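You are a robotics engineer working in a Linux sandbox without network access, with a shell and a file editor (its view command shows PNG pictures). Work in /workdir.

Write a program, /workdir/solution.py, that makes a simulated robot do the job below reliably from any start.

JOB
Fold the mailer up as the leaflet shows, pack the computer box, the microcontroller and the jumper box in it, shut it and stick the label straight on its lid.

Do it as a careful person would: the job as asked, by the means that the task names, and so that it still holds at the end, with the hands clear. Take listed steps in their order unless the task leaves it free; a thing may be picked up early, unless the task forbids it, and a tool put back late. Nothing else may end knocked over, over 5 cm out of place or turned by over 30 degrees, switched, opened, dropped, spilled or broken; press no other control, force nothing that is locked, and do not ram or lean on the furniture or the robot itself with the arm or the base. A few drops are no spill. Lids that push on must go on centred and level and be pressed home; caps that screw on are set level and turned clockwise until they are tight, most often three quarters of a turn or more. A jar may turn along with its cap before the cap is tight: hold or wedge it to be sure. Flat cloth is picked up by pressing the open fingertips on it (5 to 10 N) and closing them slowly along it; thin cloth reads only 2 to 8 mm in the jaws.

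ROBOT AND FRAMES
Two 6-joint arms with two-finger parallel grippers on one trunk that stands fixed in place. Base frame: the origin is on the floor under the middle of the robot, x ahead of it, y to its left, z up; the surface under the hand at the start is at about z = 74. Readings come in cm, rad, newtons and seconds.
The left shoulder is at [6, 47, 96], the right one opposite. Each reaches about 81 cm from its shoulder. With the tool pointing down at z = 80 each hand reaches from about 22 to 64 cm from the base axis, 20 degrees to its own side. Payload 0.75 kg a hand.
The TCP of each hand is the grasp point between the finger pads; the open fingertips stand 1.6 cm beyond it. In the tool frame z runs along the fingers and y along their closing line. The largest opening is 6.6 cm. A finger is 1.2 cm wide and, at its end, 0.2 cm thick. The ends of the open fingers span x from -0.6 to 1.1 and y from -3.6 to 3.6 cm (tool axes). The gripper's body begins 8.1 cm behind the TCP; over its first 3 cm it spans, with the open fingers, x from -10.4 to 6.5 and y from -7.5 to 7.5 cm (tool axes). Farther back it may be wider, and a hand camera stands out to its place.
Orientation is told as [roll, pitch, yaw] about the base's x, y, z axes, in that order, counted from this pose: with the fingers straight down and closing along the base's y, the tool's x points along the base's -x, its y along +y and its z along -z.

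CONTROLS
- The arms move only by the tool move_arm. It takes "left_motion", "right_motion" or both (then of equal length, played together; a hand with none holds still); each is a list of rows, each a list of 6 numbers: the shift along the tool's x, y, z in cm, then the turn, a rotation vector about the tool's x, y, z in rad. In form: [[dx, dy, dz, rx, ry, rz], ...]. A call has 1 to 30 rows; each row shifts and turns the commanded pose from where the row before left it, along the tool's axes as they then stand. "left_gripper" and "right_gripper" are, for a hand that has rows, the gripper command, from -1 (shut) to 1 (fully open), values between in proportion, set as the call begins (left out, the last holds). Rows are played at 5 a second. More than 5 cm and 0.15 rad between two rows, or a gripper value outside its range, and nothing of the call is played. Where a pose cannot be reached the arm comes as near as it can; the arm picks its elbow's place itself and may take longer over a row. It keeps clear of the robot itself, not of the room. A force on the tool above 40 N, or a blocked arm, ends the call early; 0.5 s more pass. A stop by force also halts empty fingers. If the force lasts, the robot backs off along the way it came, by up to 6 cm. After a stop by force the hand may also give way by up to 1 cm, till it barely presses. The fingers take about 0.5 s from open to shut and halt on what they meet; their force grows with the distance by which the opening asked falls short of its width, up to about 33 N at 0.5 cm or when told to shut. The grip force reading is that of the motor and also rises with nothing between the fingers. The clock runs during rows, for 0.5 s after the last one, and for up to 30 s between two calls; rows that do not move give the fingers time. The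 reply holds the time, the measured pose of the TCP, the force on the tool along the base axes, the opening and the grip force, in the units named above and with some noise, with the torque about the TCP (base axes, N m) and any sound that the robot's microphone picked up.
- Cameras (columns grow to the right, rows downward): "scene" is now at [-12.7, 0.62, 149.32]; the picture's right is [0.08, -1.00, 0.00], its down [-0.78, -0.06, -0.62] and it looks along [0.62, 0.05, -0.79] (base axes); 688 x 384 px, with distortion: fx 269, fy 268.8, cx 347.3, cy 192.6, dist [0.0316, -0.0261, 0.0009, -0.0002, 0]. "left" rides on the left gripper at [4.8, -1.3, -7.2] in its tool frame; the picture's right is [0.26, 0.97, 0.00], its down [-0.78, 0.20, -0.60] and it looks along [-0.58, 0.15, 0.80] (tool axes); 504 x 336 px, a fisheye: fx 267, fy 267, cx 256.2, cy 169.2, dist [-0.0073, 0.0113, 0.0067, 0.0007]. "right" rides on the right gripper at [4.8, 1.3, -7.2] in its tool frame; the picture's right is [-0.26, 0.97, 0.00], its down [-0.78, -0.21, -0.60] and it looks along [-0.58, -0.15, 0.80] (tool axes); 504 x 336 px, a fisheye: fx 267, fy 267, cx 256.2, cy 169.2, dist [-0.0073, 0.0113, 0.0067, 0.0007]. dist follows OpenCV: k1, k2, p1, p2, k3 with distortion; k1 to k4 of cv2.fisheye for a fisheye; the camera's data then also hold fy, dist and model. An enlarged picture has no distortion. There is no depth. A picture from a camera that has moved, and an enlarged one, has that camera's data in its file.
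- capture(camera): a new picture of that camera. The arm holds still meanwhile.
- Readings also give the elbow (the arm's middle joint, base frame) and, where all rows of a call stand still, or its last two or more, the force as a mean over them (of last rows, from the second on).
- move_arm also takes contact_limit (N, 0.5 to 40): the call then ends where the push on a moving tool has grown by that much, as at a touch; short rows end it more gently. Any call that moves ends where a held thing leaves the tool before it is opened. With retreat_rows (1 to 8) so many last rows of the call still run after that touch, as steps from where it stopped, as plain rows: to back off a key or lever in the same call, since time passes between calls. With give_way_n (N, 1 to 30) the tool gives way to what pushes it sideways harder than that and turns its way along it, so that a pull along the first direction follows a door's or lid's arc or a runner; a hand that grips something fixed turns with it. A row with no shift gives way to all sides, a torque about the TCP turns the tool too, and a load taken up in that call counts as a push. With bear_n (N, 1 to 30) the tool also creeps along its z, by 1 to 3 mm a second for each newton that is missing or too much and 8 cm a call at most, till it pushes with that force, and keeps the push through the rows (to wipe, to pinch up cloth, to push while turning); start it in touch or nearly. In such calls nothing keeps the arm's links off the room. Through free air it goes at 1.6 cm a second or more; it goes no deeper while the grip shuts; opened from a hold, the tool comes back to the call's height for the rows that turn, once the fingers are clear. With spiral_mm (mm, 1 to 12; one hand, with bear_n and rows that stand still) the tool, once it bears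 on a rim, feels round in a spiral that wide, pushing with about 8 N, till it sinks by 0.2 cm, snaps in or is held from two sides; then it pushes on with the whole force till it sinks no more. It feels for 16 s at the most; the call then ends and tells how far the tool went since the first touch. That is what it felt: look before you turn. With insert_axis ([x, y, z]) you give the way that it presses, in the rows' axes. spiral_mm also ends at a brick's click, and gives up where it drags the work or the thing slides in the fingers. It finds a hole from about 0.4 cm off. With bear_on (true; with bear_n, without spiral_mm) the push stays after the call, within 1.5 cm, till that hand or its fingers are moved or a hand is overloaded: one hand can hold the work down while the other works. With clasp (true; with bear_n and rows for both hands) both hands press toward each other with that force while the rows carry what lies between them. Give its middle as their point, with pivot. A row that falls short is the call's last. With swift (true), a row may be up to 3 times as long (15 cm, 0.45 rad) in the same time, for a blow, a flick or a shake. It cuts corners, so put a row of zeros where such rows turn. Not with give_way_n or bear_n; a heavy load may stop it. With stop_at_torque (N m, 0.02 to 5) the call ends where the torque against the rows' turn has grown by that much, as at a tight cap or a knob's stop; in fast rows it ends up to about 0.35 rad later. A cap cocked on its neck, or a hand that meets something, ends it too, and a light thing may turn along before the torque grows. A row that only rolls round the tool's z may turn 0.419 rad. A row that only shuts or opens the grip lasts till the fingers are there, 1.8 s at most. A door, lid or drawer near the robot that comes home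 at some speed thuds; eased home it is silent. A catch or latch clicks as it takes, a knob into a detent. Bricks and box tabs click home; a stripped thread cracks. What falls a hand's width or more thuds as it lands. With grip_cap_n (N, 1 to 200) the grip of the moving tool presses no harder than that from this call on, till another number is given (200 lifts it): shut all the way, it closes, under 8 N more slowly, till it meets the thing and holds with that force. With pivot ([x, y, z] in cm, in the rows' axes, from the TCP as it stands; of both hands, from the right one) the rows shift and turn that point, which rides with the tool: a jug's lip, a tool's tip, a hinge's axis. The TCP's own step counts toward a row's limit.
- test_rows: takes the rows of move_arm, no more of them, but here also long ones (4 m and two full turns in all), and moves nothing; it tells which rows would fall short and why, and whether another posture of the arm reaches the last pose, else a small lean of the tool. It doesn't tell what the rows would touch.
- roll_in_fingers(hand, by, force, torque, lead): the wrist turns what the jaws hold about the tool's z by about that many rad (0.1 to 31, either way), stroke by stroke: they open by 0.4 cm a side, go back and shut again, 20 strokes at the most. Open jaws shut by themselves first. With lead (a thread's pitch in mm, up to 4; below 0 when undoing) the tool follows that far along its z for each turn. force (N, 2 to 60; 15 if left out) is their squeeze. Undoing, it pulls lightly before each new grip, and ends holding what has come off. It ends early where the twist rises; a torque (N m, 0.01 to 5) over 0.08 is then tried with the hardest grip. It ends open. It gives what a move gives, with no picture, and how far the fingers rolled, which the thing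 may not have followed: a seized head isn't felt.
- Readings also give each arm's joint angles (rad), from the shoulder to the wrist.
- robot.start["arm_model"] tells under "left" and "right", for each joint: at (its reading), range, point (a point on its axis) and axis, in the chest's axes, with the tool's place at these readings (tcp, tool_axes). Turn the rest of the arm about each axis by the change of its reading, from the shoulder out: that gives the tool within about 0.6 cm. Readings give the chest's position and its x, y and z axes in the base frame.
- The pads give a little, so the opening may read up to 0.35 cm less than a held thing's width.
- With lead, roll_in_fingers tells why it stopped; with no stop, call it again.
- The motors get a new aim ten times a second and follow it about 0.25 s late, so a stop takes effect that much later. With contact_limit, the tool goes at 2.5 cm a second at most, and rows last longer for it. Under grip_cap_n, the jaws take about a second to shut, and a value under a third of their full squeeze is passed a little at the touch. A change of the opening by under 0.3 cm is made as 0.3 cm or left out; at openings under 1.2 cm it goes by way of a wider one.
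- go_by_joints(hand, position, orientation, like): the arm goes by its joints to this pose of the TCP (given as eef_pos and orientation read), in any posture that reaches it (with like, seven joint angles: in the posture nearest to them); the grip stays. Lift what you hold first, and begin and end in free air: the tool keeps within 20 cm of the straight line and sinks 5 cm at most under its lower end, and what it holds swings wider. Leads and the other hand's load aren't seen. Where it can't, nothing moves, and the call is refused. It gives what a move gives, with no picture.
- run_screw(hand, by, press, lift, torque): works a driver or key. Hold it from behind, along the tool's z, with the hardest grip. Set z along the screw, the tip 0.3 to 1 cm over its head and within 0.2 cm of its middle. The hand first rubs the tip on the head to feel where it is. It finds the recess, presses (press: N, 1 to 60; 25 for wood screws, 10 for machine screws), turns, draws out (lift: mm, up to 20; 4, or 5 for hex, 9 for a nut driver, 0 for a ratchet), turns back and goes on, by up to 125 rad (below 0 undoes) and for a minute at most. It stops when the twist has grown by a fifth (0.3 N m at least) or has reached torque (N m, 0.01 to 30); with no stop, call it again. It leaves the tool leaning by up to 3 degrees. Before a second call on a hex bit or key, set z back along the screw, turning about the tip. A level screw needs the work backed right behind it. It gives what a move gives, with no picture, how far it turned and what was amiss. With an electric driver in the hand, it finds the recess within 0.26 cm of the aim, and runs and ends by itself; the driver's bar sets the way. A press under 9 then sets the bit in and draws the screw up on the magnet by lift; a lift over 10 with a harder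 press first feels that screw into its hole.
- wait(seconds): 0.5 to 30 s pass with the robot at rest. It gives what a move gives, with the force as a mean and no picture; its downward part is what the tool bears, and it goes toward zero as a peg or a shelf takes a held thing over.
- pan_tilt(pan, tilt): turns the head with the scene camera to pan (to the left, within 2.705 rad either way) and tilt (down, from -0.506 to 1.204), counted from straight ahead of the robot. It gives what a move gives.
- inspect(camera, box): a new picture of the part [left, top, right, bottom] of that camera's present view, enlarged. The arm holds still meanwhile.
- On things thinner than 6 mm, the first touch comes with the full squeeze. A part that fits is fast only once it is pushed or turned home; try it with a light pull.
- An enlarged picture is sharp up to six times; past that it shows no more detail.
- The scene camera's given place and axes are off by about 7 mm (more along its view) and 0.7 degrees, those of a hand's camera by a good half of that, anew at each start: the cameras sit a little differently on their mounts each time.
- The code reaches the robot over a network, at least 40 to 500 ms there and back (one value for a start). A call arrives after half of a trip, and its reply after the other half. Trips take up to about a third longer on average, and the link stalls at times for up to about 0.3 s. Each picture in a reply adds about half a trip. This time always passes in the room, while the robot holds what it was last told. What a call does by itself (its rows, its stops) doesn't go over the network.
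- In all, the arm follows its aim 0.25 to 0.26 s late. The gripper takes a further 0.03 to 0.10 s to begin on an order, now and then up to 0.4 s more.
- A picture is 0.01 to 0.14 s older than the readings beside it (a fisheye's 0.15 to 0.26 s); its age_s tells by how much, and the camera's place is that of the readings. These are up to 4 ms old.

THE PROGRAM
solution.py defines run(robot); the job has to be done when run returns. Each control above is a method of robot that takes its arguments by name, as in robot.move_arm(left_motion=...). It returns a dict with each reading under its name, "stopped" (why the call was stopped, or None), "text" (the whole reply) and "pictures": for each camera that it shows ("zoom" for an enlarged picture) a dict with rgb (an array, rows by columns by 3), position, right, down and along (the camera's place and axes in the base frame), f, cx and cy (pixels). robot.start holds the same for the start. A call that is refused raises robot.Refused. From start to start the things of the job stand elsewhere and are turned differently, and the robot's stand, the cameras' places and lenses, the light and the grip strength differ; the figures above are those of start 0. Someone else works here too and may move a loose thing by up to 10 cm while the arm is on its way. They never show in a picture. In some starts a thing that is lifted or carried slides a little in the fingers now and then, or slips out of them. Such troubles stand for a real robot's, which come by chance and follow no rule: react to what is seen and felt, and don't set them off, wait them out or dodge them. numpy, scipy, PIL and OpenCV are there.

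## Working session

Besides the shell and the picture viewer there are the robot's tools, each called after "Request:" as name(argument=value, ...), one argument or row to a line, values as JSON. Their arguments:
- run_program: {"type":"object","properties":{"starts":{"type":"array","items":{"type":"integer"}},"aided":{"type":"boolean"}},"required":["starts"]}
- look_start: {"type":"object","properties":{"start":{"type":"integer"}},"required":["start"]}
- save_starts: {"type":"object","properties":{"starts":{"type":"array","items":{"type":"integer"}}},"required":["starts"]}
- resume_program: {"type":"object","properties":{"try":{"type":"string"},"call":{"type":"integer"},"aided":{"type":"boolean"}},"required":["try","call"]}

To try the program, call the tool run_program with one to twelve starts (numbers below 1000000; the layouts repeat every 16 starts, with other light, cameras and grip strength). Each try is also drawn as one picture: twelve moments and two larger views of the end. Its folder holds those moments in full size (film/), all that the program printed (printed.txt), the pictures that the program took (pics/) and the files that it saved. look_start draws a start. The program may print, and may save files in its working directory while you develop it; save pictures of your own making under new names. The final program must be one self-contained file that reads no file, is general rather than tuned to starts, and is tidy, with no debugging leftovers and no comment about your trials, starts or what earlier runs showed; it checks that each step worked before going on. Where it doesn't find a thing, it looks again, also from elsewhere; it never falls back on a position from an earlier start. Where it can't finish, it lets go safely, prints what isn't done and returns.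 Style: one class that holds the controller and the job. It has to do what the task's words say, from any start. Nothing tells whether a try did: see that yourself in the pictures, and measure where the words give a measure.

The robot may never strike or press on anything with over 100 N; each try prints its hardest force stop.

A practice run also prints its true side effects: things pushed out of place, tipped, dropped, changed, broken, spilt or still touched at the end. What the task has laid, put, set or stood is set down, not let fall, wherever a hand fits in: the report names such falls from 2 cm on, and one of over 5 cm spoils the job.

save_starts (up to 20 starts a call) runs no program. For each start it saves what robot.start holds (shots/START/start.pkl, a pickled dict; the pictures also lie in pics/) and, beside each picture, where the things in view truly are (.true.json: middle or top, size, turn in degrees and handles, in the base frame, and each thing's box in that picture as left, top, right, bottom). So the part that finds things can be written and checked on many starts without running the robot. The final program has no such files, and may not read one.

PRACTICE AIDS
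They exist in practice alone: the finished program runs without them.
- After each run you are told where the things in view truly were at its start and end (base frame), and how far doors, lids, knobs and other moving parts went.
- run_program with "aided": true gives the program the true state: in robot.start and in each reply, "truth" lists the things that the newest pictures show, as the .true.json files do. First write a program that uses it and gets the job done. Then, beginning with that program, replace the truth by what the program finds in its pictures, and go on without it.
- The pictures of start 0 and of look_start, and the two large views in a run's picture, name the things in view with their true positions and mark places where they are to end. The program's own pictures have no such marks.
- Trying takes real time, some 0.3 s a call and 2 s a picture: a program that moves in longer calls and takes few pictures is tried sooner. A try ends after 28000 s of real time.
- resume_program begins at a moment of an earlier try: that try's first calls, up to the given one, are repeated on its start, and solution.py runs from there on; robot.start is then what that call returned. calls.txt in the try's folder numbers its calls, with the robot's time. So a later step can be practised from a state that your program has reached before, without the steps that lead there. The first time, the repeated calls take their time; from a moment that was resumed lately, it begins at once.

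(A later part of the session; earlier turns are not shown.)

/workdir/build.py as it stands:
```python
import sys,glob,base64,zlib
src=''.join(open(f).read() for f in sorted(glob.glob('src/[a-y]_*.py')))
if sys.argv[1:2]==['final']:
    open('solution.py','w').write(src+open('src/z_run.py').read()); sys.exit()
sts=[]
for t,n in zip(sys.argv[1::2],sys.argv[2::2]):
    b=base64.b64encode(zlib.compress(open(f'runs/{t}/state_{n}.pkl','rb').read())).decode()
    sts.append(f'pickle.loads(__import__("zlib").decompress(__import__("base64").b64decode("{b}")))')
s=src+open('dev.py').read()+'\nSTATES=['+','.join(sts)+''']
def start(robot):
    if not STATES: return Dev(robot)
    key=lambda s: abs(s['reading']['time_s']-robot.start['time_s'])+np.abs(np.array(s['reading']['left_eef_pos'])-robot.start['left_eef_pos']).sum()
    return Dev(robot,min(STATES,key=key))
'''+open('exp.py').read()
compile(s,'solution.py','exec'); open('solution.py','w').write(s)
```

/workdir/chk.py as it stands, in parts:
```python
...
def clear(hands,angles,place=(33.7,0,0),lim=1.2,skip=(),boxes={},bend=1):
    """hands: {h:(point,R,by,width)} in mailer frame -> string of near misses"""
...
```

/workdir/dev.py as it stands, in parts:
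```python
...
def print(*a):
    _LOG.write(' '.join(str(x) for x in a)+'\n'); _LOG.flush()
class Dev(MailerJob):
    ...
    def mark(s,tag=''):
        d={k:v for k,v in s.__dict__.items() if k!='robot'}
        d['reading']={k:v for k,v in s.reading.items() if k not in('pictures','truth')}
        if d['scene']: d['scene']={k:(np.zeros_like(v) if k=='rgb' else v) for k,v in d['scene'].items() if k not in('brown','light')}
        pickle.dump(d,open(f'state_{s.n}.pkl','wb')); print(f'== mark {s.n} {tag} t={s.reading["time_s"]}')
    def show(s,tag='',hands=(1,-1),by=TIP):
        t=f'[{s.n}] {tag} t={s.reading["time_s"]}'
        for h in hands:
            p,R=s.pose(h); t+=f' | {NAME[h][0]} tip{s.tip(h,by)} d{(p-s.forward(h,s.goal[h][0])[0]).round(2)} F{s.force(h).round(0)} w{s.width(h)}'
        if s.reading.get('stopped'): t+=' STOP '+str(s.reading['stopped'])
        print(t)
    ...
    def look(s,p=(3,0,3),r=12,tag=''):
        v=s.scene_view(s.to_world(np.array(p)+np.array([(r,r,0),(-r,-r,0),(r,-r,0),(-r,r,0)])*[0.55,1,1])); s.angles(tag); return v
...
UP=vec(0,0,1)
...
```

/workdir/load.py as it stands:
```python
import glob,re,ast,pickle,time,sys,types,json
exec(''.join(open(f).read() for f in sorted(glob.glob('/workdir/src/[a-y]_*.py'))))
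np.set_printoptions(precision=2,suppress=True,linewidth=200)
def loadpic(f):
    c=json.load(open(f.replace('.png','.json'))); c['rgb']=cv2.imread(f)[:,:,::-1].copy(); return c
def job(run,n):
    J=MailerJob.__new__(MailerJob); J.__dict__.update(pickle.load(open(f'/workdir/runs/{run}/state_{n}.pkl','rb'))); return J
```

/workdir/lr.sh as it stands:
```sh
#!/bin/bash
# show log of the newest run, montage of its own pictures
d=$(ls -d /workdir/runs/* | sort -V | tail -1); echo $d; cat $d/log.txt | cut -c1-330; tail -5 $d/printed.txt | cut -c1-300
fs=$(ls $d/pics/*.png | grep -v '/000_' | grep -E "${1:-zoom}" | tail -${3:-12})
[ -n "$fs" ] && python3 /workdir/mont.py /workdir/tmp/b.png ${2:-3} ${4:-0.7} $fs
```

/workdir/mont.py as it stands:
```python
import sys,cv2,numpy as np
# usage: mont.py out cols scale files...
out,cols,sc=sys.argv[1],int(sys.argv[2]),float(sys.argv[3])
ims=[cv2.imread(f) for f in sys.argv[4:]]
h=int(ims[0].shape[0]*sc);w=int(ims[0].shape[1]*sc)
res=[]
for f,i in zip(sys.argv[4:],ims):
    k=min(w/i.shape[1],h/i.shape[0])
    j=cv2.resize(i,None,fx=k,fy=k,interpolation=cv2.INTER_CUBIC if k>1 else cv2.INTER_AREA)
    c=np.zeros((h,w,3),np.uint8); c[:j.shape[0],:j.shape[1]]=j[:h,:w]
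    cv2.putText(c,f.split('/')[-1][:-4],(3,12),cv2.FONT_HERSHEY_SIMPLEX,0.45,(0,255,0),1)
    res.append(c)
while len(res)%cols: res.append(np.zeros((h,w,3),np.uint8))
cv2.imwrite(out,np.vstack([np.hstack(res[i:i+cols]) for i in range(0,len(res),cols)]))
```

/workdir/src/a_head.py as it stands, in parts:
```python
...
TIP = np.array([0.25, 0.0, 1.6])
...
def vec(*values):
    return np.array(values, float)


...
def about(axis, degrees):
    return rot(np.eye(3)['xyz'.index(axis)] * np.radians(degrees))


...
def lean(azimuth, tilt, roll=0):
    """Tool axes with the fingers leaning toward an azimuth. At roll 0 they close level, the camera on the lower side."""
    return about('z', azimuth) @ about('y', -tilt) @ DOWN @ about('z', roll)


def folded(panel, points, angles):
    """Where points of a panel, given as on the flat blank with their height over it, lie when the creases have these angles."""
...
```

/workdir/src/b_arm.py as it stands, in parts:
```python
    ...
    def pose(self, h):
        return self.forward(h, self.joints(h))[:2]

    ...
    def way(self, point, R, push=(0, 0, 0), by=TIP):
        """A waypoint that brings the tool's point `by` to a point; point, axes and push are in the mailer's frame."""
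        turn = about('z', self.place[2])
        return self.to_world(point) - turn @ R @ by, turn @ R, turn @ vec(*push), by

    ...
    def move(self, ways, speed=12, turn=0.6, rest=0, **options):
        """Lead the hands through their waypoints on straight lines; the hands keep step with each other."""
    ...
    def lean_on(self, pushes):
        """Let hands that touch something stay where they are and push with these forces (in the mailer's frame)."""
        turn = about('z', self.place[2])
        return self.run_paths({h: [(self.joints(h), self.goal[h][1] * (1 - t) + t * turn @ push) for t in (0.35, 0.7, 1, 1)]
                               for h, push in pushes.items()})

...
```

Request:
resume_program(
  try="052_start3",
  call=185,
  aided=true,
)

```text
start 3: the program ran to its end; ended at 341 s after 18 calls; force stops 0; side effects: parcel is still touched; parcel left side is still touched; parcel left inner is still touched; picture: runs/053_start3/film.png
truly, at the start (base frame, cm): mailer middle [34.5, -0.3, 74.1], turned -94.0 degrees; computer box middle [49.2, 21.6, 74.8], turned -86.0 degrees; mailer inside top [34.9, -0.3, 74.3], turned -94.0 degrees; microcontroller middle [29.3, -25.9, 74.8], turned 1.0 degrees; jumper box middle [62.8, 24.2, 74.8], turned -38.0 degrees; label middle [47.9, -23.3, 81.6], turned -80.0 degrees; mailer left wall top middle [35.7, 15.2, 74.1], turned to 0.0 degrees (shut 90.0, open 0.0); mailer left outer wall middle [35.4, 11.7, 74.1], turned to -0.0 degrees (shut 90.0, open 0.0); mailer left inner wall middle [35.9, 18.6, 74.1], turned to 0.0 degrees (shut 90.0, open 0.0); mailer left back ear middle [44.0, 10.0, 74.1], turned to 0.0 degrees (shut 90.0, open 0.0); mailer left front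 ear middle [26.7, 11.4, 74.1], turned to -0.0 degrees (shut 90.0, open 0.0); mailer right inner wall middle [33.1, -19.1, 74.1], turned to 0.0 degrees (shut 90.0, open 0.0); mailer right wall top middle [33.4, -15.7, 74.1], turned to 0.0 degrees (shut 90.0, open 0.0); mailer right outer wall middle [33.6, -12.2, 74.1], turned to -0.0 degrees (shut 90.0, open 0.0); mailer left lid wing middle [52.7, 8.4, 74.1], turned to 0.0 degrees (shut 90.0, open 0.0); mailer back wall middle [43.3, -0.9, 74.1], turned to -0.0 degrees (shut 90.0, open 0.0)
truly, at the end (base frame, cm): mailer middle [33.5, 1.2, 74.2], turned -97.0 degrees; computer box middle [49.2, 21.6, 74.8], turned -86.0 degrees; mailer inside top [33.9, 1.1, 74.3], turned -97.0 degrees; microcontroller middle [29.3, -25.9, 74.8], turned 1.0 degrees; jumper box middle [62.8, 24.2, 74.8], turned -38.0 degrees; label middle [47.9, -23.3, 81.6], turned -80.0 degrees; mailer left inner wall middle [34.4, 8.6, 78.1], turned to 116.2 degrees (shut 90.0, open 0.0); mailer left outer wall middle [34.6, 10.0, 77.4], turned to 89.4 degrees (shut 90.0, open 0.0); mailer left front ear middle [31.3, 10.0, 77.4], turned to 89.5 degrees (shut 90.0, open 0.0); mailer left wall top middle [34.6, 9.7, 80.8], turned to 46.7 degrees (shut 90.0, open 0.0); mailer left back ear middle [38.0, 9.2, 77.5], turned to 89.4 degrees (shut 90.0, open 0.0); mailer front wall middle [27.8, 1.9, 77.3], turned to 87.6 degrees (shut 90.0, open 0.0); mailer right front ear middle [26.0, -8.9, 77.1], turned to -10.5 degrees (shut 90.0, open 0.0); mailer right outer wall middle [32.1, -10.7, 74.2], turned to 0.5 degrees (shut 90.0, open 0.0); mailer back wall middle [39.4, 0.4, 77.3], turned to 84.4 degrees (shut 90.0, open 0.0); mailer right wall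 top middle [31.6, -14.2, 74.2], turned to 0.2 degrees (shut 90.0, open 0.0)
truly, parts that move: mailer left wall top turns from 90 (shut) to 0 (open) degrees: 0 at the start, 0 to 61.8 on the way, 46.7 at the end; mailer left outer wall turns from 90 (shut) to 0 (open) degrees: -0 at the start, -0 to 90.7 on the way, 89.4 at the end; mailer left inner wall turns from 90 (shut) to 0 (open) degrees: 0 at the start, 0 to 133.1 on the way, 116.2 at the end; mailer left back ear turns from 90 (shut) to 0 (open) degrees: 0 at the start, 0 to 144.1 on the way, 89.4 at the end; mailer left front ear turns from 90 (shut) to 0 (open) degrees: -0 at the start, -0 to 167.6 on the way, 89.5 at the end; mailer right inner wall turns from 90 (shut) to 0 (open) degrees: 0 at the start, 0 to 0 on the way, 0 at the end; mailer right wall top turns from 90 (shut) to 0 (open) degrees: 0 at the start, 0 to 0.3 on the way, 0.2 at the end; mailer right outer wall turns from 90 (shut) to 0 (open) degrees: -0 at the start, -0 to 1 on the way, 0.5 at the end
```

```bash
cd /workdir && ./lr.sh zoom 3 9 0.7
```

```text
/workdir/runs/053_start3
[186] light t=327.2 | l tip[0.38 8.06 4.41] d[ 0.01 -0.42  0.46] F[-0. -1. -7.] w1.16
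   [187]  mailer [33.3, 0.7, 74.3] -6.0 1 {'Lwall top': 45.2, 'Linner': 125.6, 'Router': 1.0}
[188] down 3.7 t=328.7 | l tip[0.5  8.03 4.17] d[ 0.12 -0.46  0.52] F[-3.  6. 11.] w1.12
   [189]  mailer [33.4, 0.6, 74.1] -6.0 0 {'Lwall top': 47.4}
[190] down 3.2 t=330.1 | l tip[0.65 8.14 3.27] d[ 0.27 -0.38  0.11] F[-0.  1. 11.] w1.08
   [191]  mailer [33.4, 0.6, 74.1] -6.0 0 {'Lwall top': 53.4, 'Linner': 122.7}
[192] down 2.4 t=332.1 | l tip[0.37 8.26 1.68] d[ 0.03 -0.24 -0.67] F[ 1. -1.  8.] w0.88
   [193]  mailer [33.4, 0.6, 74.1] -6.0 0 {'Lwall top': 59.5, 'Linner': 120.1}
[194] down 1.5 t=333.7 | l tip[0.34 8.3  0.96] d[ 0.   -0.2  -0.49] F[-1. -0. 10.] w0.88
   [195]  mailer [33.4, 0.6, 74.1] -6.0 0 {}
[196] hard t=335.6 | l tip[0.34 8.26 0.96] d[-0.   -0.24 -0.49] F[ 0.  0. 12.] w0.8
   [197]  mailer [33.4, 0.6, 74.1] -6.0 0 {'Lwall top': 60.5, 'Linner': 119.1}
[198] tilt t=337.2 | l tip[0.31 8.35 0.97] d[-0.03 -0.13 -0.47] F[-2. 10. 12.] w1.12
   [199]  mailer [33.3, 0.6, 74.2] -6.0 0 {'Lwall top': 61.8, 'Linner': 117.9}
[200] back t=339.1 | l tip[-0.01  8.31  1.15] d[-0.35 -0.16 -0.29] F[ 2. -4. -9.] w0.8
   [201]  mailer [33.2, 0.7, 74.3] -5.0 1 {'Lwall top': 59.6, 'Linner': 120.0}
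[202] open t=341.1 | l tip[0.56 8.14 2.09] d[ 0.18 -0.35  0.63] F[ 2. -2. -5.] w2.36
   [203]  mailer [33.5, 1.2, 74.2] -7.0 0 {'Lwall top': 46.7, 'Louter': 89.4, 'Linner': 116.2, 'Lfront ear': 89.5}
```

```bash
cd /workdir
cat > t6.py <<'EOF'
from chk import *
for h in (1,-1):
  base={('wall',1):85,('wall',-1):87,('ear',1,h):90,('ear',-1,h):90}
  if h<0: base.update({('ear',1,1):90,('ear',-1,1):90,('outer',1):90,('top',1):90,('inner',1):90})
  for xa,xb,tb in ((1.5,-2.3,28),(1.5,-2.3,32)):
    for t,a,tilt in ((100,25,15),(140,30,22),(180,60,tb)):
        ang={**base,('outer',h):90,('top',h):a,('inner',h):t-a}
        RA=lean(-90*h,55,-90*h); wd=3.7 if t>100 else 5.4
        pa=vec(xa,6.93*h,5.97) if t>100 else vec(xa,6.3*h,6.95)
        RB=lean(90*h,tilt,180)
        pb=folded(('inner',h),(xb,h*(15.83+4.3),-0.1),ang)
        print(h,t,tilt,clear({h:(pa,RA,vec(0.35,-h*wd/2,1.5),wd),-h:(pb,RB,vec(0.9,0,1.6),0)},ang,place=(34.5,4,0),lim=1.6,skip=(('inner',h),('top',h),('outer',h),('ear',1,h),('ear',-1,h)),boxes={'feeder':((6,-31,0),(18,-19,7.7))}))
EOF
python3 t6.py
```

```text
1 100 15 l[1.7 0.8 -1.0]  | r[0.1 1.0 2.6] rail/lid:1.5 | hands 3.0 f-1/f+1
1 140 22 l[1.7 0.8 -1.0]  | r[0.3 0.8 2.5] rail/lid:1.2 | hands 2.3 f-1/f+1
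1 180 28 l[1.7 0.8 -1.0]  | r[0.4 0.7 2.4] f-1/(wall,-1):0.7 rail/lid:1.0 d405/(wall,-1):1.3 f-1/base:1.6 f+1/base:1.6 | hands 1.0 f-1/f+1
1 100 15 l[1.7 0.8 -1.0]  | r[0.1 1.0 2.6] rail/lid:1.5 | hands 3.0 f-1/f+1
1 140 22 l[1.7 0.8 -1.0]  | r[0.3 0.8 2.5] rail/lid:1.2 | hands 2.3 f-1/f+1
1 180 32 l[1.7 0.8 -1.0]  | r[0.5 0.6 2.3] f-1/(wall,-1):0.5 rail/lid:0.9 d405/(wall,-1):0.9 d405/(ear,-1,-1):1.2 f-1/base:1.5 f+1/base:1.5 | hands 1.2 f-1/f+1
-1 100 15 r[1.8 0.7 -0.8] rail/feeder:1.0 f-1/feeder:1.4 d405/feeder:1.5 body/feeder:1.5 | l[0.2 0.8 2.5] rail/lid:1.5 | hands 3.2 f-1/f+1
-1 140 22 r[1.8 0.7 -0.9] rail/feeder:1.0 d405/feeder:1.2 body/feeder:1.2 f-1/feeder:1.5 | l[0.4 0.6 2.3] rail/lid:1.2 | hands 2.6 f-1/f+1
-1 180 28 r[1.8 0.7 -0.9] rail/feeder:1.0 d405/feeder:1.2 body/feeder:1.2 f-1/feeder:1.5 | l[0.5 0.5 2.1] f+1/(wall,-1):0.7 rail/lid:1.0 d405/(inner,1):1.0 d405/(top,1):1.0 d405/(wall,-1):1.3 d405/(ear,-1,1):1.4 d405/(outer,1):1.5 f+1/base:1.6 f-1/base:1.6 | hands 1.0 f-1/f+1
-1 100 15 r[1.8 0.7 -0.8] rail/feeder:1.0 f-1/feeder:1.4 d405/feeder:1.5 body/feeder:1.5 | l[0.2 0.8 2.5] rail/lid:1.5 | hands 3.2 f-1/f+1
-1 140 22 r[1.8 0.7 -0.9] rail/feeder:1.0 d405/feeder:1.2 body/feeder:1.2 f-1/feeder:1.5 | l[0.4 0.6 2.3] rail/lid:1.2 | hands 2.6 f-1/f+1
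-1 180 32 r[1.8 0.7 -0.9] rail/feeder:1.0 d405/feeder:1.2 body/feeder:1.2 f-1/feeder:1.5 | l[0.7 0.5 2.0] d405/(inner,1):0.1 d405/(top,1):0.1 f+1/(wall,-1):0.5 d405/(ear,-1,1):0.5 d405/(outer,1):0.7 rail/lid:0.9 d405/(wall,-1):0.9 d405/(ear,1,1):1.4 f+1/base:1.5 f-1/base:1.5 | hands 1.2 f-1/f+1
```

```bash
cd /workdir && cat >> dev.py <<'EOF'
def roll2(c,h,xa=2.0,xb=-2.2):
    L=lambda t: (c.show(t),c.look((4,3*h,7),19))
    RA=lean(-90*h,55,-90*h); BY=lambda wd: vec(0.35,-h*wd/2,1.5)
    S=lambda o,t,a: {('outer',h):o,('top',h):a,('inner',h):t-a}
    def A(o,t,s,off=0.1,F=(0,0),R=RA):
        return c.way(folded(('inner',h),(xa,h*(15.83+s),-off),S(o,t,t/4.5)),R,(0,-h*F[0],F[1]),BY(5.4))
    c.move({h:[A(38,34,8,4,R=lean(-90*h,40,-90*h)),A(38,32,2.6,1.5)]},speed=12,grip={h:5.4})
    c.move({h:[A(47,36,2.6,0.1,(1,0)),A(60,42,2.7,0.1,(1.3,-0.3)),A(75,50,2.8,0.1,(1.4,-0.8)),A(89,62,2.7,0.1,(1.6,-1.5)),A(90,82,2.5,0.1,(1.2,-4)),A(90,102,2.3,0.1,(0.6,-7))]},speed=5,rest=1); L('100'); c.mark('100')
    def B(t,a,tilt,F=0,off=0.1,s=4.3):
        P=lambda k: folded(('inner',h),(xb,h*(15.83+s),-k),S(90,t,a))
        return c.way(P(off),lean(90*h,tilt,180),F*(P(0)-P(1)),vec(0.7,0,1.6))
    p,R=c.pose(-h); c.lean_on({-h:0*UP}); c.move({-h:[c.way((xb,-3.5*h,8.5),lean(90*h,5,180)),B(100,25,15,0,1.8)]},speed=14); L('over')
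    C=lambda wd,Fy,Fz,dz=0: c.way((xa,6.95*h,6.0+dz),RA,(0,-h*Fy,-Fz),BY(wd))
    c.move({-h:[B(102,25,15,1),B(120,27,18,3)],h:[A(90,102,2.3,0.1,(0.6,-6)),C(5.4,1.5,4,0.3)]},speed=5,rest=1); L('120')
    c.move({-h:[B(140,30,22,4),B(160,35,25,5)],h:[C(3.8,3,4,0.1),C(3.8,4.5,5)]},speed=5,rest=1,grip={h:3.8}); L('160')
    c.move({-h:[B(178,50,26,7)],h:[C(3.8,7,8,-0.1)]},speed=5,rest=1); L('178'); c.mark('178')
    for Fz,dz in ((14,-0.25),(20,-0.4),(26,-0.5)):
        c.move({-h:[B(180,75,26,7)],h:[C(3.8,7,Fz,dz)]},speed=5,rest=2); L(f'press {Fz}')
    c.mark('pressed')
    c.move({-h:[B(180,90,26,0),B(180,90,24,0,2)],h:[C(3.8,0,20,-0.5)]},speed=5,rest=1); L('B off')
    c.move({h:[C(3.8,0,0,-0.5),C(3.8,0,0,2)]},speed=5,rest=1); L('A off')
EOF
cat > exp.py <<'EOF'
def run(robot):
    c=start(robot); h=1
    roll2(c,h)
EOF
python3 build.py 052_start3 168
```

```text
(no output)
```

Request:
resume_program(
  try="052_start3",
  call=168,
  aided=true,
)

```text
start 3: the program ran to its end; ended at 332 s after 23 calls; force stops 0; side effects: parcel is still touched; parcel left side is still touched; parcel left inner is still touched; parcel lid is still touched; parcel does not stay where it was left; picture: runs/054_start3/film.png
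truly, at the start (base frame, cm): mailer middle [34.5, -0.3, 74.1], turned -94.0 degrees; computer box middle [49.2, 21.6, 74.8], turned -86.0 degrees; mailer inside top [34.9, -0.3, 74.3], turned -94.0 degrees; microcontroller middle [29.3, -25.9, 74.8], turned 1.0 degrees; jumper box middle [62.8, 24.2, 74.8], turned -38.0 degrees; label middle [47.9, -23.3, 81.6], turned -80.0 degrees; mailer left wall top middle [35.7, 15.2, 74.1], turned to 0.0 degrees (shut 90.0, open 0.0); mailer left outer wall middle [35.4, 11.7, 74.1], turned to -0.0 degrees (shut 90.0, open 0.0); mailer left inner wall middle [35.9, 18.6, 74.1], turned to 0.0 degrees (shut 90.0, open 0.0); mailer left back ear middle [44.0, 10.0, 74.1], turned to 0.0 degrees (shut 90.0, open 0.0); mailer left front ear middle [26.7, 11.4, 74.1], turned to -0.0 degrees (shut 90.0, open 0.0); mailer right inner wall middle [33.1, -19.1, 74.1], turned to 0.0 degrees (shut 90.0, open 0.0); mailer right wall top middle [33.4, -15.7, 74.1], turned to 0.0 degrees (shut 90.0, open 0.0); mailer right outer wall middle [33.6, -12.2, 74.1], turned to -0.0 degrees (shut 90.0, open 0.0); mailer left lid wing middle [52.7, 8.4, 74.1], turned to 0.0 degrees (shut 90.0, open 0.0); mailer back wall middle [43.3, -0.9, 74.1], turned to -0.0 degrees (shut 90.0, open 0.0)
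truly, at the end (base frame, cm): mailer middle [33.3, 1.2, 76.9], turned -102.0 degrees; computer box middle [49.2, 21.6, 74.8], turned -86.0 degrees; mailer inside top [33.7, 1.2, 77.1], turned -102.0 degrees; microcontroller middle [29.3, -25.9, 74.8], turned 1.0 degrees; jumper box middle [62.8, 24.2, 74.8], turned -38.0 degrees; label middle [47.9, -23.3, 81.6], turned -80.0 degrees; mailer left outer wall middle [34.8, 10.1, 79.7], turned to 89.3 degrees (shut 90.0, open 0.0); mailer left wall top middle [34.6, 10.3, 83.1], turned to 17.3 degrees (shut 90.0, open 0.0); mailer left inner wall middle [34.4, 8.4, 80.9], turned to 131.4 degrees (shut 90.0, open 0.0); mailer left back ear middle [38.1, 9.1, 80.0], turned to 89.4 degrees (shut 90.0, open 0.0); mailer left front ear middle [31.4, 10.4, 79.4], turned to 89.4 degrees (shut 90.0, open 0.0); mailer front wall middle [27.3, 2.6, 79.5], turned to 85.0 degrees (shut 90.0, open 0.0); mailer left lid wing middle [40.6, 10.5, 88.8], turned to 11.9 degrees (shut 90.0, open 0.0); mailer back wall middle [38.8, 0.3, 80.6], turned to 84.9 degrees (shut 90.0, open 0.0); mailer lid middle [39.0, 0.7, 89.2], turned to -0.9 degrees (shut 90.0, open 0.0); mailer right front ear middle [24.6, -8.0, 79.9], turned to -10.5 degrees (shut 90.0, open 0.0)
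truly, parts that move: mailer left wall top turns from 90 (shut) to 0 (open) degrees: 0 at the start, 0 to 29.8 on the way, 17.3 at the end; mailer left outer wall turns from 90 (shut) to 0 (open) degrees: -0 at the start, -0 to 90.4 on the way, 89.3 at the end; mailer left inner wall turns from 90 (shut) to 0 (open) degrees: 0 at the start, 0 to 135.1 on the way, 131.4 at the end; mailer left back ear turns from 90 (shut) to 0 (open) degrees: 0 at the start, 0 to 144.1 on the way, 89.4 at the end; mailer left front ear turns from 90 (shut) to 0 (open) degrees: -0 at the start, -0 to 167.6 on the way, 89.4 at the end; mailer right inner wall turns from 90 (shut) to 0 (open) degrees: 0 at the start, 0 to 0 on the way, 0 at the end; mailer right wall top turns from 90 (shut) to 0 (open) degrees: 0 at the start, 0 to 0.3 on the way, 0.2 at the end; mailer right outer wall turns from 90 (shut) to 0 (open) degrees: -0 at the start, -0 to 0.4 on the way, 0.4 at the end
```

```bash
cd /workdir && ./lr.sh zoom 3 9 0.7
```

```text
/workdir/runs/054_start3
[170] 100 t=314.4 | l tip[1.87 7.78 4.01] d[-0.21  0.06 -0.58] F[-2.  2.  6.] w5.4 | r tip[-2.25 -4.61  0.25] d[-0.02  0.03  0.05] F[ 1. -2. 24.] w0.0
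   [171]  mailer [33.2, 1.0, 74.1] -5.0 0 {'Lwall top': 18.0, 'Louter': 90.3, 'Linner': 94.4, 'Lback ear': 89.9, 'back': 84.5}
== mark 171 100 t=314.4
[173] over t=317.6 | l tip[1.88 7.78 3.94] d[-0.2   0.06 -0.65] F[-3.  1.  5.] w5.4 | r tip[-2.23  3.72  8.17] d[-0.01  0.19  0.03] F[-3. -6.  1.] w0.0
   [174]  mailer [33.2, 1.0, 74.1] -5.0 0 {'Linner': 95.8}
[175] 120 t=319.3 | l tip[1.92 8.3  3.78] d[-0.17 -0.1  -0.26] F[ 1. -1.  4.] w5.4 | r tip[-2.46  4.39  4.53] d[-0.23  0.19 -0.47] F[-1.  1.  2.] w0.0
   [176]  mailer [33.2, 1.0, 74.1] -5.0 0 {'Lwall top': 17.0, 'Louter': 87.1, 'Linner': 106.1, 'Lback ear': 89.0}
[177] 160 t=321.0 | l tip[1.72 7.9  3.94] d[-0.36 -0.03 -0.44] F[-0.  2.  2.] w3.84 | r tip[-2.87  6.74  2.95] d[-0.63  0.48  0.07] F[-4. -7.  2.] w0.0
   [178]  mailer [31.0, 1.5, 75.0] -21.0 6 {'Lwall top': 14.5, 'Louter': 89.5, 'Linner': 133.7, 'Lfront ear': 89.5}
[179] 178 t=322.2 | l tip[1.93 8.07 3.79] d[-0.15  0.12 -0.49] F[-1.  9. 10.] w3.88 | r tip[-2.54  7.74  2.53] d[-0.31  0.28  0.12] F[ -5. -14.   2.] w0.0
   [180]  mailer [30.7, 1.9, 75.5] -24.0 9 {'Lwall top': 22.9, 'Louter': 90.4, 'Linner': 135.0, 'Lback ear': 89.9, 'lid': -4.1}
== mark 180 178 t=322.2
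[181] press 14 t=324.2 | l tip[2.04 8.01 3.47] d[-0.05  0.05 -0.65] F[-0.  9. 15.] w3.92 | r tip[-2.56  7.97  2.46] d[-0.32  0.49  0.32] F[ -3. -10.   3.] w0.0
   [182]  mailer [30.8, 1.9, 75.9] -24.0 11 {'Lwall top': 28.4, 'Linner': 132.5}
[183] press 20 t=325.7 | l tip[1.71 7.93 2.56] d[-0.37 -0.01 -1.41] F[ 4.  2. 11.] w3.84 | r tip[-2.75  8.41  2.76] d[-0.47  0.92  0.61] F[-3. -7.  5.] w0.0
   [184]  mailer [30.8, 2.0, 77.1] -23.0 20 {'Lwall top': 29.7, 'Linner': 131.5, 'lid': -1.9}
[185] press 26 t=327.1 | l tip[1.53 7.85 2.26] d[-0.56 -0.08 -1.61] F[ 4.  0. 15.] w3.96 | r tip[-2.75  8.48  2.84] d[-0.46  1.    0.69] F[-3. -6.  4.] w0.0
   [186]  mailer [30.8, 2.0, 77.2] -23.0 20 {}
== mark 186 pressed t=327.1
[187] B off t=328.8 | l tip[1.27 7.73 2.26] d[-0.82 -0.18 -1.61] F[ 2. -3. 11.] w3.92 | r tip[-2.78  6.18  2.52] d[-0.52  0.64  0.54] F[ 1.  9. -1.] w0.0
   [188]  mailer [31.3, 1.6, 76.9] -18.0 18 {'Lwall top': 25.9, 'Louter': 88.8, 'Linner': 123.9, 'front': 86.1}
   NOTE 189 ['stopped in row 8 (left hand): the held thing left the tool; the commanded pose is now the measured one']
[190] A off t=332.4 | l tip[2.09 8.18 6.36] d[ 0.02  0.21 -0.02] F[ 0.  3. -5.] w3.84 | r tip[-1.5   5.59  2.67] d[ 0.68 -0.05  0.69] F[-2. -9.  2.] w0.0
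   [191]  mailer [33.3, 1.2, 77.0] -12.0 6 {'Lwall top': 17.3, 'Linner': 131.4, 'front': 85.0, 'lid': -0.9}
```

```bash
cd /workdir && cat >> dev.py <<'EOF'
def roll3(c,h,x=-1,s0=1.2):
    L=lambda t: (c.show(t,(h,),by[0]),c.look((4,3*h,7),19)); by=[TIP]
    S=lambda o,a,b: {('outer',h):o,('top',h):a,('inner',h):b}
    def A(o,a,b,s,F=0,tilt=55,tw=0,wd=5.4,off=0.1,Fy=0):
        P=lambda k: folded(('inner',h),(x,h*(15.83+s),-k),S(o,a,b)); by[0]=vec(0.35,-h*wd/2,1.5)
        n=P(0)-P(1)
        if n[1]*h>0: n[1]=0
        return c.way(P(off),lean(-90*h,tilt,-90*h)@about('y',tw),F*n-vec(0,h*Fy,0),by[0])
    c.move({h:[A(40,4,30,8,0,40,off=4),A(40,4,28,s0,0,off=1.5)]},speed=12,grip={h:5.4})
    c.move({h:[A(48,4,30,s0,1),A(62,5,32,s0,1.5),A(76,6,33,s0,2),A(90,8,35,s0,3)]},speed=5,rest=1); L('up')
    for a,b,F in ((15,42,7),(28,48,11),(45,52,13),(62,54,13)):
        c.move({h:[A(90,a,b,s0,F,55 if a<50 else 45,wd=5.4,Fy=0 if a<40 else 1)]},speed=3,rest=2); L(f'a{a}')
    c.mark('broken')
    return A,L
EOF
cat > exp.py <<'EOF'
def run(robot):
    c=start(robot); h=1
    A,L=roll3(c,h)
    c.move({h:[A(90,55,45,1.2,0,45,off=0.4,Fy=1.5),A(90,55,48,3,0,35,-12,4.4,off=0.3,Fy=2)]},speed=4,rest=1,grip={h:4.4}); L('shift')
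    for a,b,tilt,tw,wd in ((62,55,29,-15,4.0),(72,60,21,-21,3.3),(82,68,13,-25,2.5),(88,80,6,-25,1.7)):
        c.move({h:[A(90,a,b,3,3,tilt,tw,wd,0,2.5)]},speed=4,rest=1,grip={h:wd}); L(str(a+b))
    c.mark('168')
    c.move({h:[A(90,90,90,3,0,0,-25,1,0,2.5)]},rest=4,grip={h:0}); L('shut'); c.mark('squeezed')
    c.move({h:[A(90,90,90,3,0,0,-25,1,0,0)]},rest=4,grip={h:3}); L('open')
EOF
python3 build.py 052_start3 168
```

```text
(no output)
```

Request:
resume_program(
  try="052_start3",
  call=168,
  aided=true,
)

```text
start 3: the program ran to its end; ended at 331 s after 25 calls; force stops 0; side effects: parcel is still touched; parcel left inner is still touched; picture: runs/055_start3/film.png
truly, at the start (base frame, cm): mailer middle [34.5, -0.3, 74.1], turned -94.0 degrees; computer box middle [49.2, 21.6, 74.8], turned -86.0 degrees; mailer inside top [34.9, -0.3, 74.3], turned -94.0 degrees; microcontroller middle [29.3, -25.9, 74.8], turned 1.0 degrees; jumper box middle [62.8, 24.2, 74.8], turned -38.0 degrees; label middle [47.9, -23.3, 81.6], turned -80.0 degrees; mailer left wall top middle [35.7, 15.2, 74.1], turned to 0.0 degrees (shut 90.0, open 0.0); mailer left outer wall middle [35.4, 11.7, 74.1], turned to -0.0 degrees (shut 90.0, open 0.0); mailer left inner wall middle [35.9, 18.6, 74.1], turned to 0.0 degrees (shut 90.0, open 0.0); mailer left back ear middle [44.0, 10.0, 74.1], turned to 0.0 degrees (shut 90.0, open 0.0); mailer left front ear middle [26.7, 11.4, 74.1], turned to -0.0 degrees (shut 90.0, open 0.0); mailer right inner wall middle [33.1, -19.1, 74.1], turned to 0.0 degrees (shut 90.0, open 0.0); mailer right wall top middle [33.4, -15.7, 74.1], turned to 0.0 degrees (shut 90.0, open 0.0); mailer right outer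 wall middle [33.6, -12.2, 74.1], turned to -0.0 degrees (shut 90.0, open 0.0); mailer left lid wing middle [52.7, 8.4, 74.1], turned to 0.0 degrees (shut 90.0, open 0.0); mailer back wall middle [43.3, -0.9, 74.1], turned to -0.0 degrees (shut 90.0, open 0.0)
truly, at the end (base frame, cm): mailer middle [33.3, 0.8, 74.1], turned -96.0 degrees; computer box middle [49.2, 21.6, 74.8], turned -86.0 degrees; mailer inside top [33.7, 0.8, 74.3], turned -96.0 degrees; microcontroller middle [29.3, -25.9, 74.8], turned 1.0 degrees; jumper box middle [62.8, 24.2, 74.8], turned -38.0 degrees; label middle [47.9, -23.3, 81.6], turned -80.0 degrees; mailer left wall top middle [34.1, 9.4, 80.4], turned to 93.6 degrees (shut 90.0, open 0.0); mailer left front ear middle [30.9, 9.6, 77.3], turned to 89.4 degrees (shut 90.0, open 0.0); mailer left inner wall middle [34.0, 7.6, 77.7], turned to 58.1 degrees (shut 90.0, open 0.0); mailer left outer wall middle [34.2, 9.7, 77.3], turned to 88.7 degrees (shut 90.0, open 0.0); mailer left back ear middle [37.5, 9.0, 77.3], turned to 89.3 degrees (shut 90.0, open 0.0); mailer front wall middle [27.5, 1.4, 77.3], turned to 87.4 degrees (shut 90.0, open 0.0); mailer right front ear middle [26.0, -9.4, 77.1], turned to -10.5 degrees (shut 90.0, open 0.0); mailer right outer wall middle [32.1, -11.1, 74.2], turned to 0.6 degrees (shut 90.0, open 0.0); mailer back wall middle [39.2, 0.3, 77.3], turned to 85.6 degrees (shut 90.0, open 0.0); mailer left lid wing middle [40.2, 10.2, 86.0], turned to 12.0 degrees (shut 90.0, open 0.0)
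truly, parts that move: mailer left wall top turns from 90 (shut) to 0 (open) degrees: 0 at the start, 0 to 96.1 on the way, 93.6 at the end; mailer left outer wall turns from 90 (shut) to 0 (open) degrees: -0 at the start, -0 to 90.6 on the way, 88.7 at the end; mailer left inner wall turns from 90 (shut) to 0 (open) degrees: 0 at the start, 0 to 65.7 on the way, 58.1 at the end; mailer left back ear turns from 90 (shut) to 0 (open) degrees: 0 at the start, 0 to 92.8 on the way, 89.3 at the end; mailer left front ear turns from 90 (shut) to 0 (open) degrees: -0 at the start, -0 to 100.2 on the way, 89.4 at the end; mailer right inner wall turns from 90 (shut) to 0 (open) degrees: 0 at the start, 0 to 0 on the way, 0 at the end; mailer right wall top turns from 90 (shut) to 0 (open) degrees: 0 at the start, 0 to 0.2 on the way, 0.2 at the end; mailer right outer wall turns from 90 (shut) to 0 (open) degrees: -0 at the start, -0 to 0.6 on the way, 0.6 at the end
```

```bash
cd /workdir && ./lr.sh zoom 3 9 0.7
```

```text
/workdir/runs/055_start3
[170] up t=314.0 | l tip[-1.15  8.06  8.05] d[-0.13 -0.03 -0.15] F[-3.  5.  4.] w5.36
   [171]  mailer [33.2, 1.0, 74.1] -5.0 0 {'Lwall top': 8.9, 'Louter': 90.4, 'Linner': 33.8, 'Lback ear': 90.1, 'back': 85.3}
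[172] a15 t=315.3 | l tip[-1.21  7.77  7.72] d[-0.22  0.01 -0.27] F[-2.  4.  8.] w5.4
   [173]  mailer [33.2, 1.0, 74.1] -5.0 0 {'Lwall top': 14.0, 'Linner': 45.9}
[174] a28 t=316.5 | l tip[-1.17  7.41  7.05] d[-0.19  0.03 -0.55] F[0. 2. 9.] w5.44
   [175]  mailer [33.2, 1.0, 74.1] -5.0 0 {'Lwall top': 30.3, 'Linner': 61.0}
[176] a45 t=317.8 | l tip[-1.18  7.25  5.98] d[-0.19  0.17 -1.03] F[-1.  1.  7.] w5.44
   [177]  mailer [33.2, 1.0, 74.1] -5.0 0 {'Lwall top': 76.6, 'Linner': 49.0}
[178] a62 t=319.2 | l tip[-1.28  7.29  5.61] d[-0.27  0.3  -0.83] F[-0.  0.  2.] w5.44
   [179]  mailer [33.2, 1.0, 74.1] -5.0 0 {'Lwall top': 83.7, 'Louter': 87.1, 'Lback ear': 89.1, 'Lfront ear': 91.9}
== mark 179 broken t=319.2
[180] shift t=321.8 | l tip[-1.01  5.52  6.62] d[0.01 0.28 0.01] F[ 1.  4. -0.] w4.44
   [181]  mailer [33.2, 1.0, 74.1] -5.0 0 {'Lwall top': 58.4, 'Louter': 90.5, 'Linner': 38.9, 'Lback ear': 92.2, 'Lfront ear': 95.7}
[182] 117 t=323.6 | l tip[-0.75  5.72  5.42] d[ 0.25  0.22 -0.12] F[-2.  6.  4.] w3.88
   [183]  mailer [33.3, 0.9, 74.1] -5.0 0 {'Lwall top': 72.3, 'Linner': 47.8, 'Lfront ear': 96.9}
[184] 132 t=325.0 | l tip[-0.69  6.08  4.71] d[ 0.32  0.22 -0.07] F[-1.  7.  4.] w3.12
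   [185]  mailer [33.3, 0.9, 74.1] -5.0 0 {'Lwall top': 83.9, 'Linner': 52.9}
[186] 150 t=326.3 | l tip[-0.79  6.56  4.1 ] d[0.21 0.04 0.07] F[-1.  7.  6.] w2.48
   [187]  mailer [33.3, 0.9, 74.1] -6.0 0 {'Lwall top': 93.8, 'Linner': 56.3, 'Lback ear': 91.1, 'Lfront ear': 93.9}
[188] 168 t=327.5 | l tip[-0.73  7.18  3.91] d[ 0.25 -0.18  0.32] F[-0.  5.  3.] w1.84
   [189]  mailer [33.3, 0.8, 74.1] -6.0 0 {'Lwall top': 95.7, 'Linner': 65.0, 'Lback ear': 89.8, 'Lfront ear': 91.9}
== mark 189 168 t=327.5
[190] shut t=329.2 | l tip[-0.68  7.56  3.94] d[ 0.28 -0.41  0.48] F[-1.  6.  2.] w1.72
   [191]  mailer [33.3, 0.8, 74.1] -6.0 0 {'Louter': 89.1, 'Lfront ear': 89.4}
== mark 191 squeezed t=329.2
[192] open t=330.8 | l tip[-0.88  7.53  3.79] d[ 0.08 -0.44  0.33] F[ 0. -0.  4.] w3.04
   [193]  mailer [33.3, 0.8, 74.1] -6.0 0 {'Lwall top': 93.6, 'Linner': 58.1}
```

```bash
cd /workdir && ls && cat exp.py
```

```text
an1.py
an2.py
an3.py
an4.py
an5.py
an6.py
an7.py
an8.py
an9.py
build.py
chk.py
dev.py
exp.py
lib0.py
load.py
log.txt
lr.sh
mont.py
off1.py
pics
runs
shots
solution.py
src
start0
t1.py
t2.py
t3.py
t4.py
t5.py
t6.py
tmp
top.py
vis0.py
def run(robot):
    c=start(robot); h=1
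    A,L=roll3(c,h)
    c.move({h:[A(90,55,45,1.2,0,45,off=0.4,Fy=1.5),A(90,55,48,3,0,35,-12,4.4,off=0.3,Fy=2)]},speed=4,rest=1,grip={h:4.4}); L('shift')
    for a,b,tilt,tw,wd in ((62,55,29,-15,4.0),(72,60,21,-21,3.3),(82,68,13,-25,2.5),(88,80,6,-25,1.7)):
        c.move({h:[A(90,a,b,3,3,tilt,tw,wd,0,2.5)]},speed=4,rest=1,grip={h:wd}); L(str(a+b))
    c.mark('168')
    c.move({h:[A(90,90,90,3,0,0,-25,1,0,2.5)]},rest=4,grip={h:0}); L('shut'); c.mark('squeezed')
    c.move({h:[A(90,90,90,3,0,0,-25,1,0,0)]},rest=4,grip={h:3}); L('open')
```

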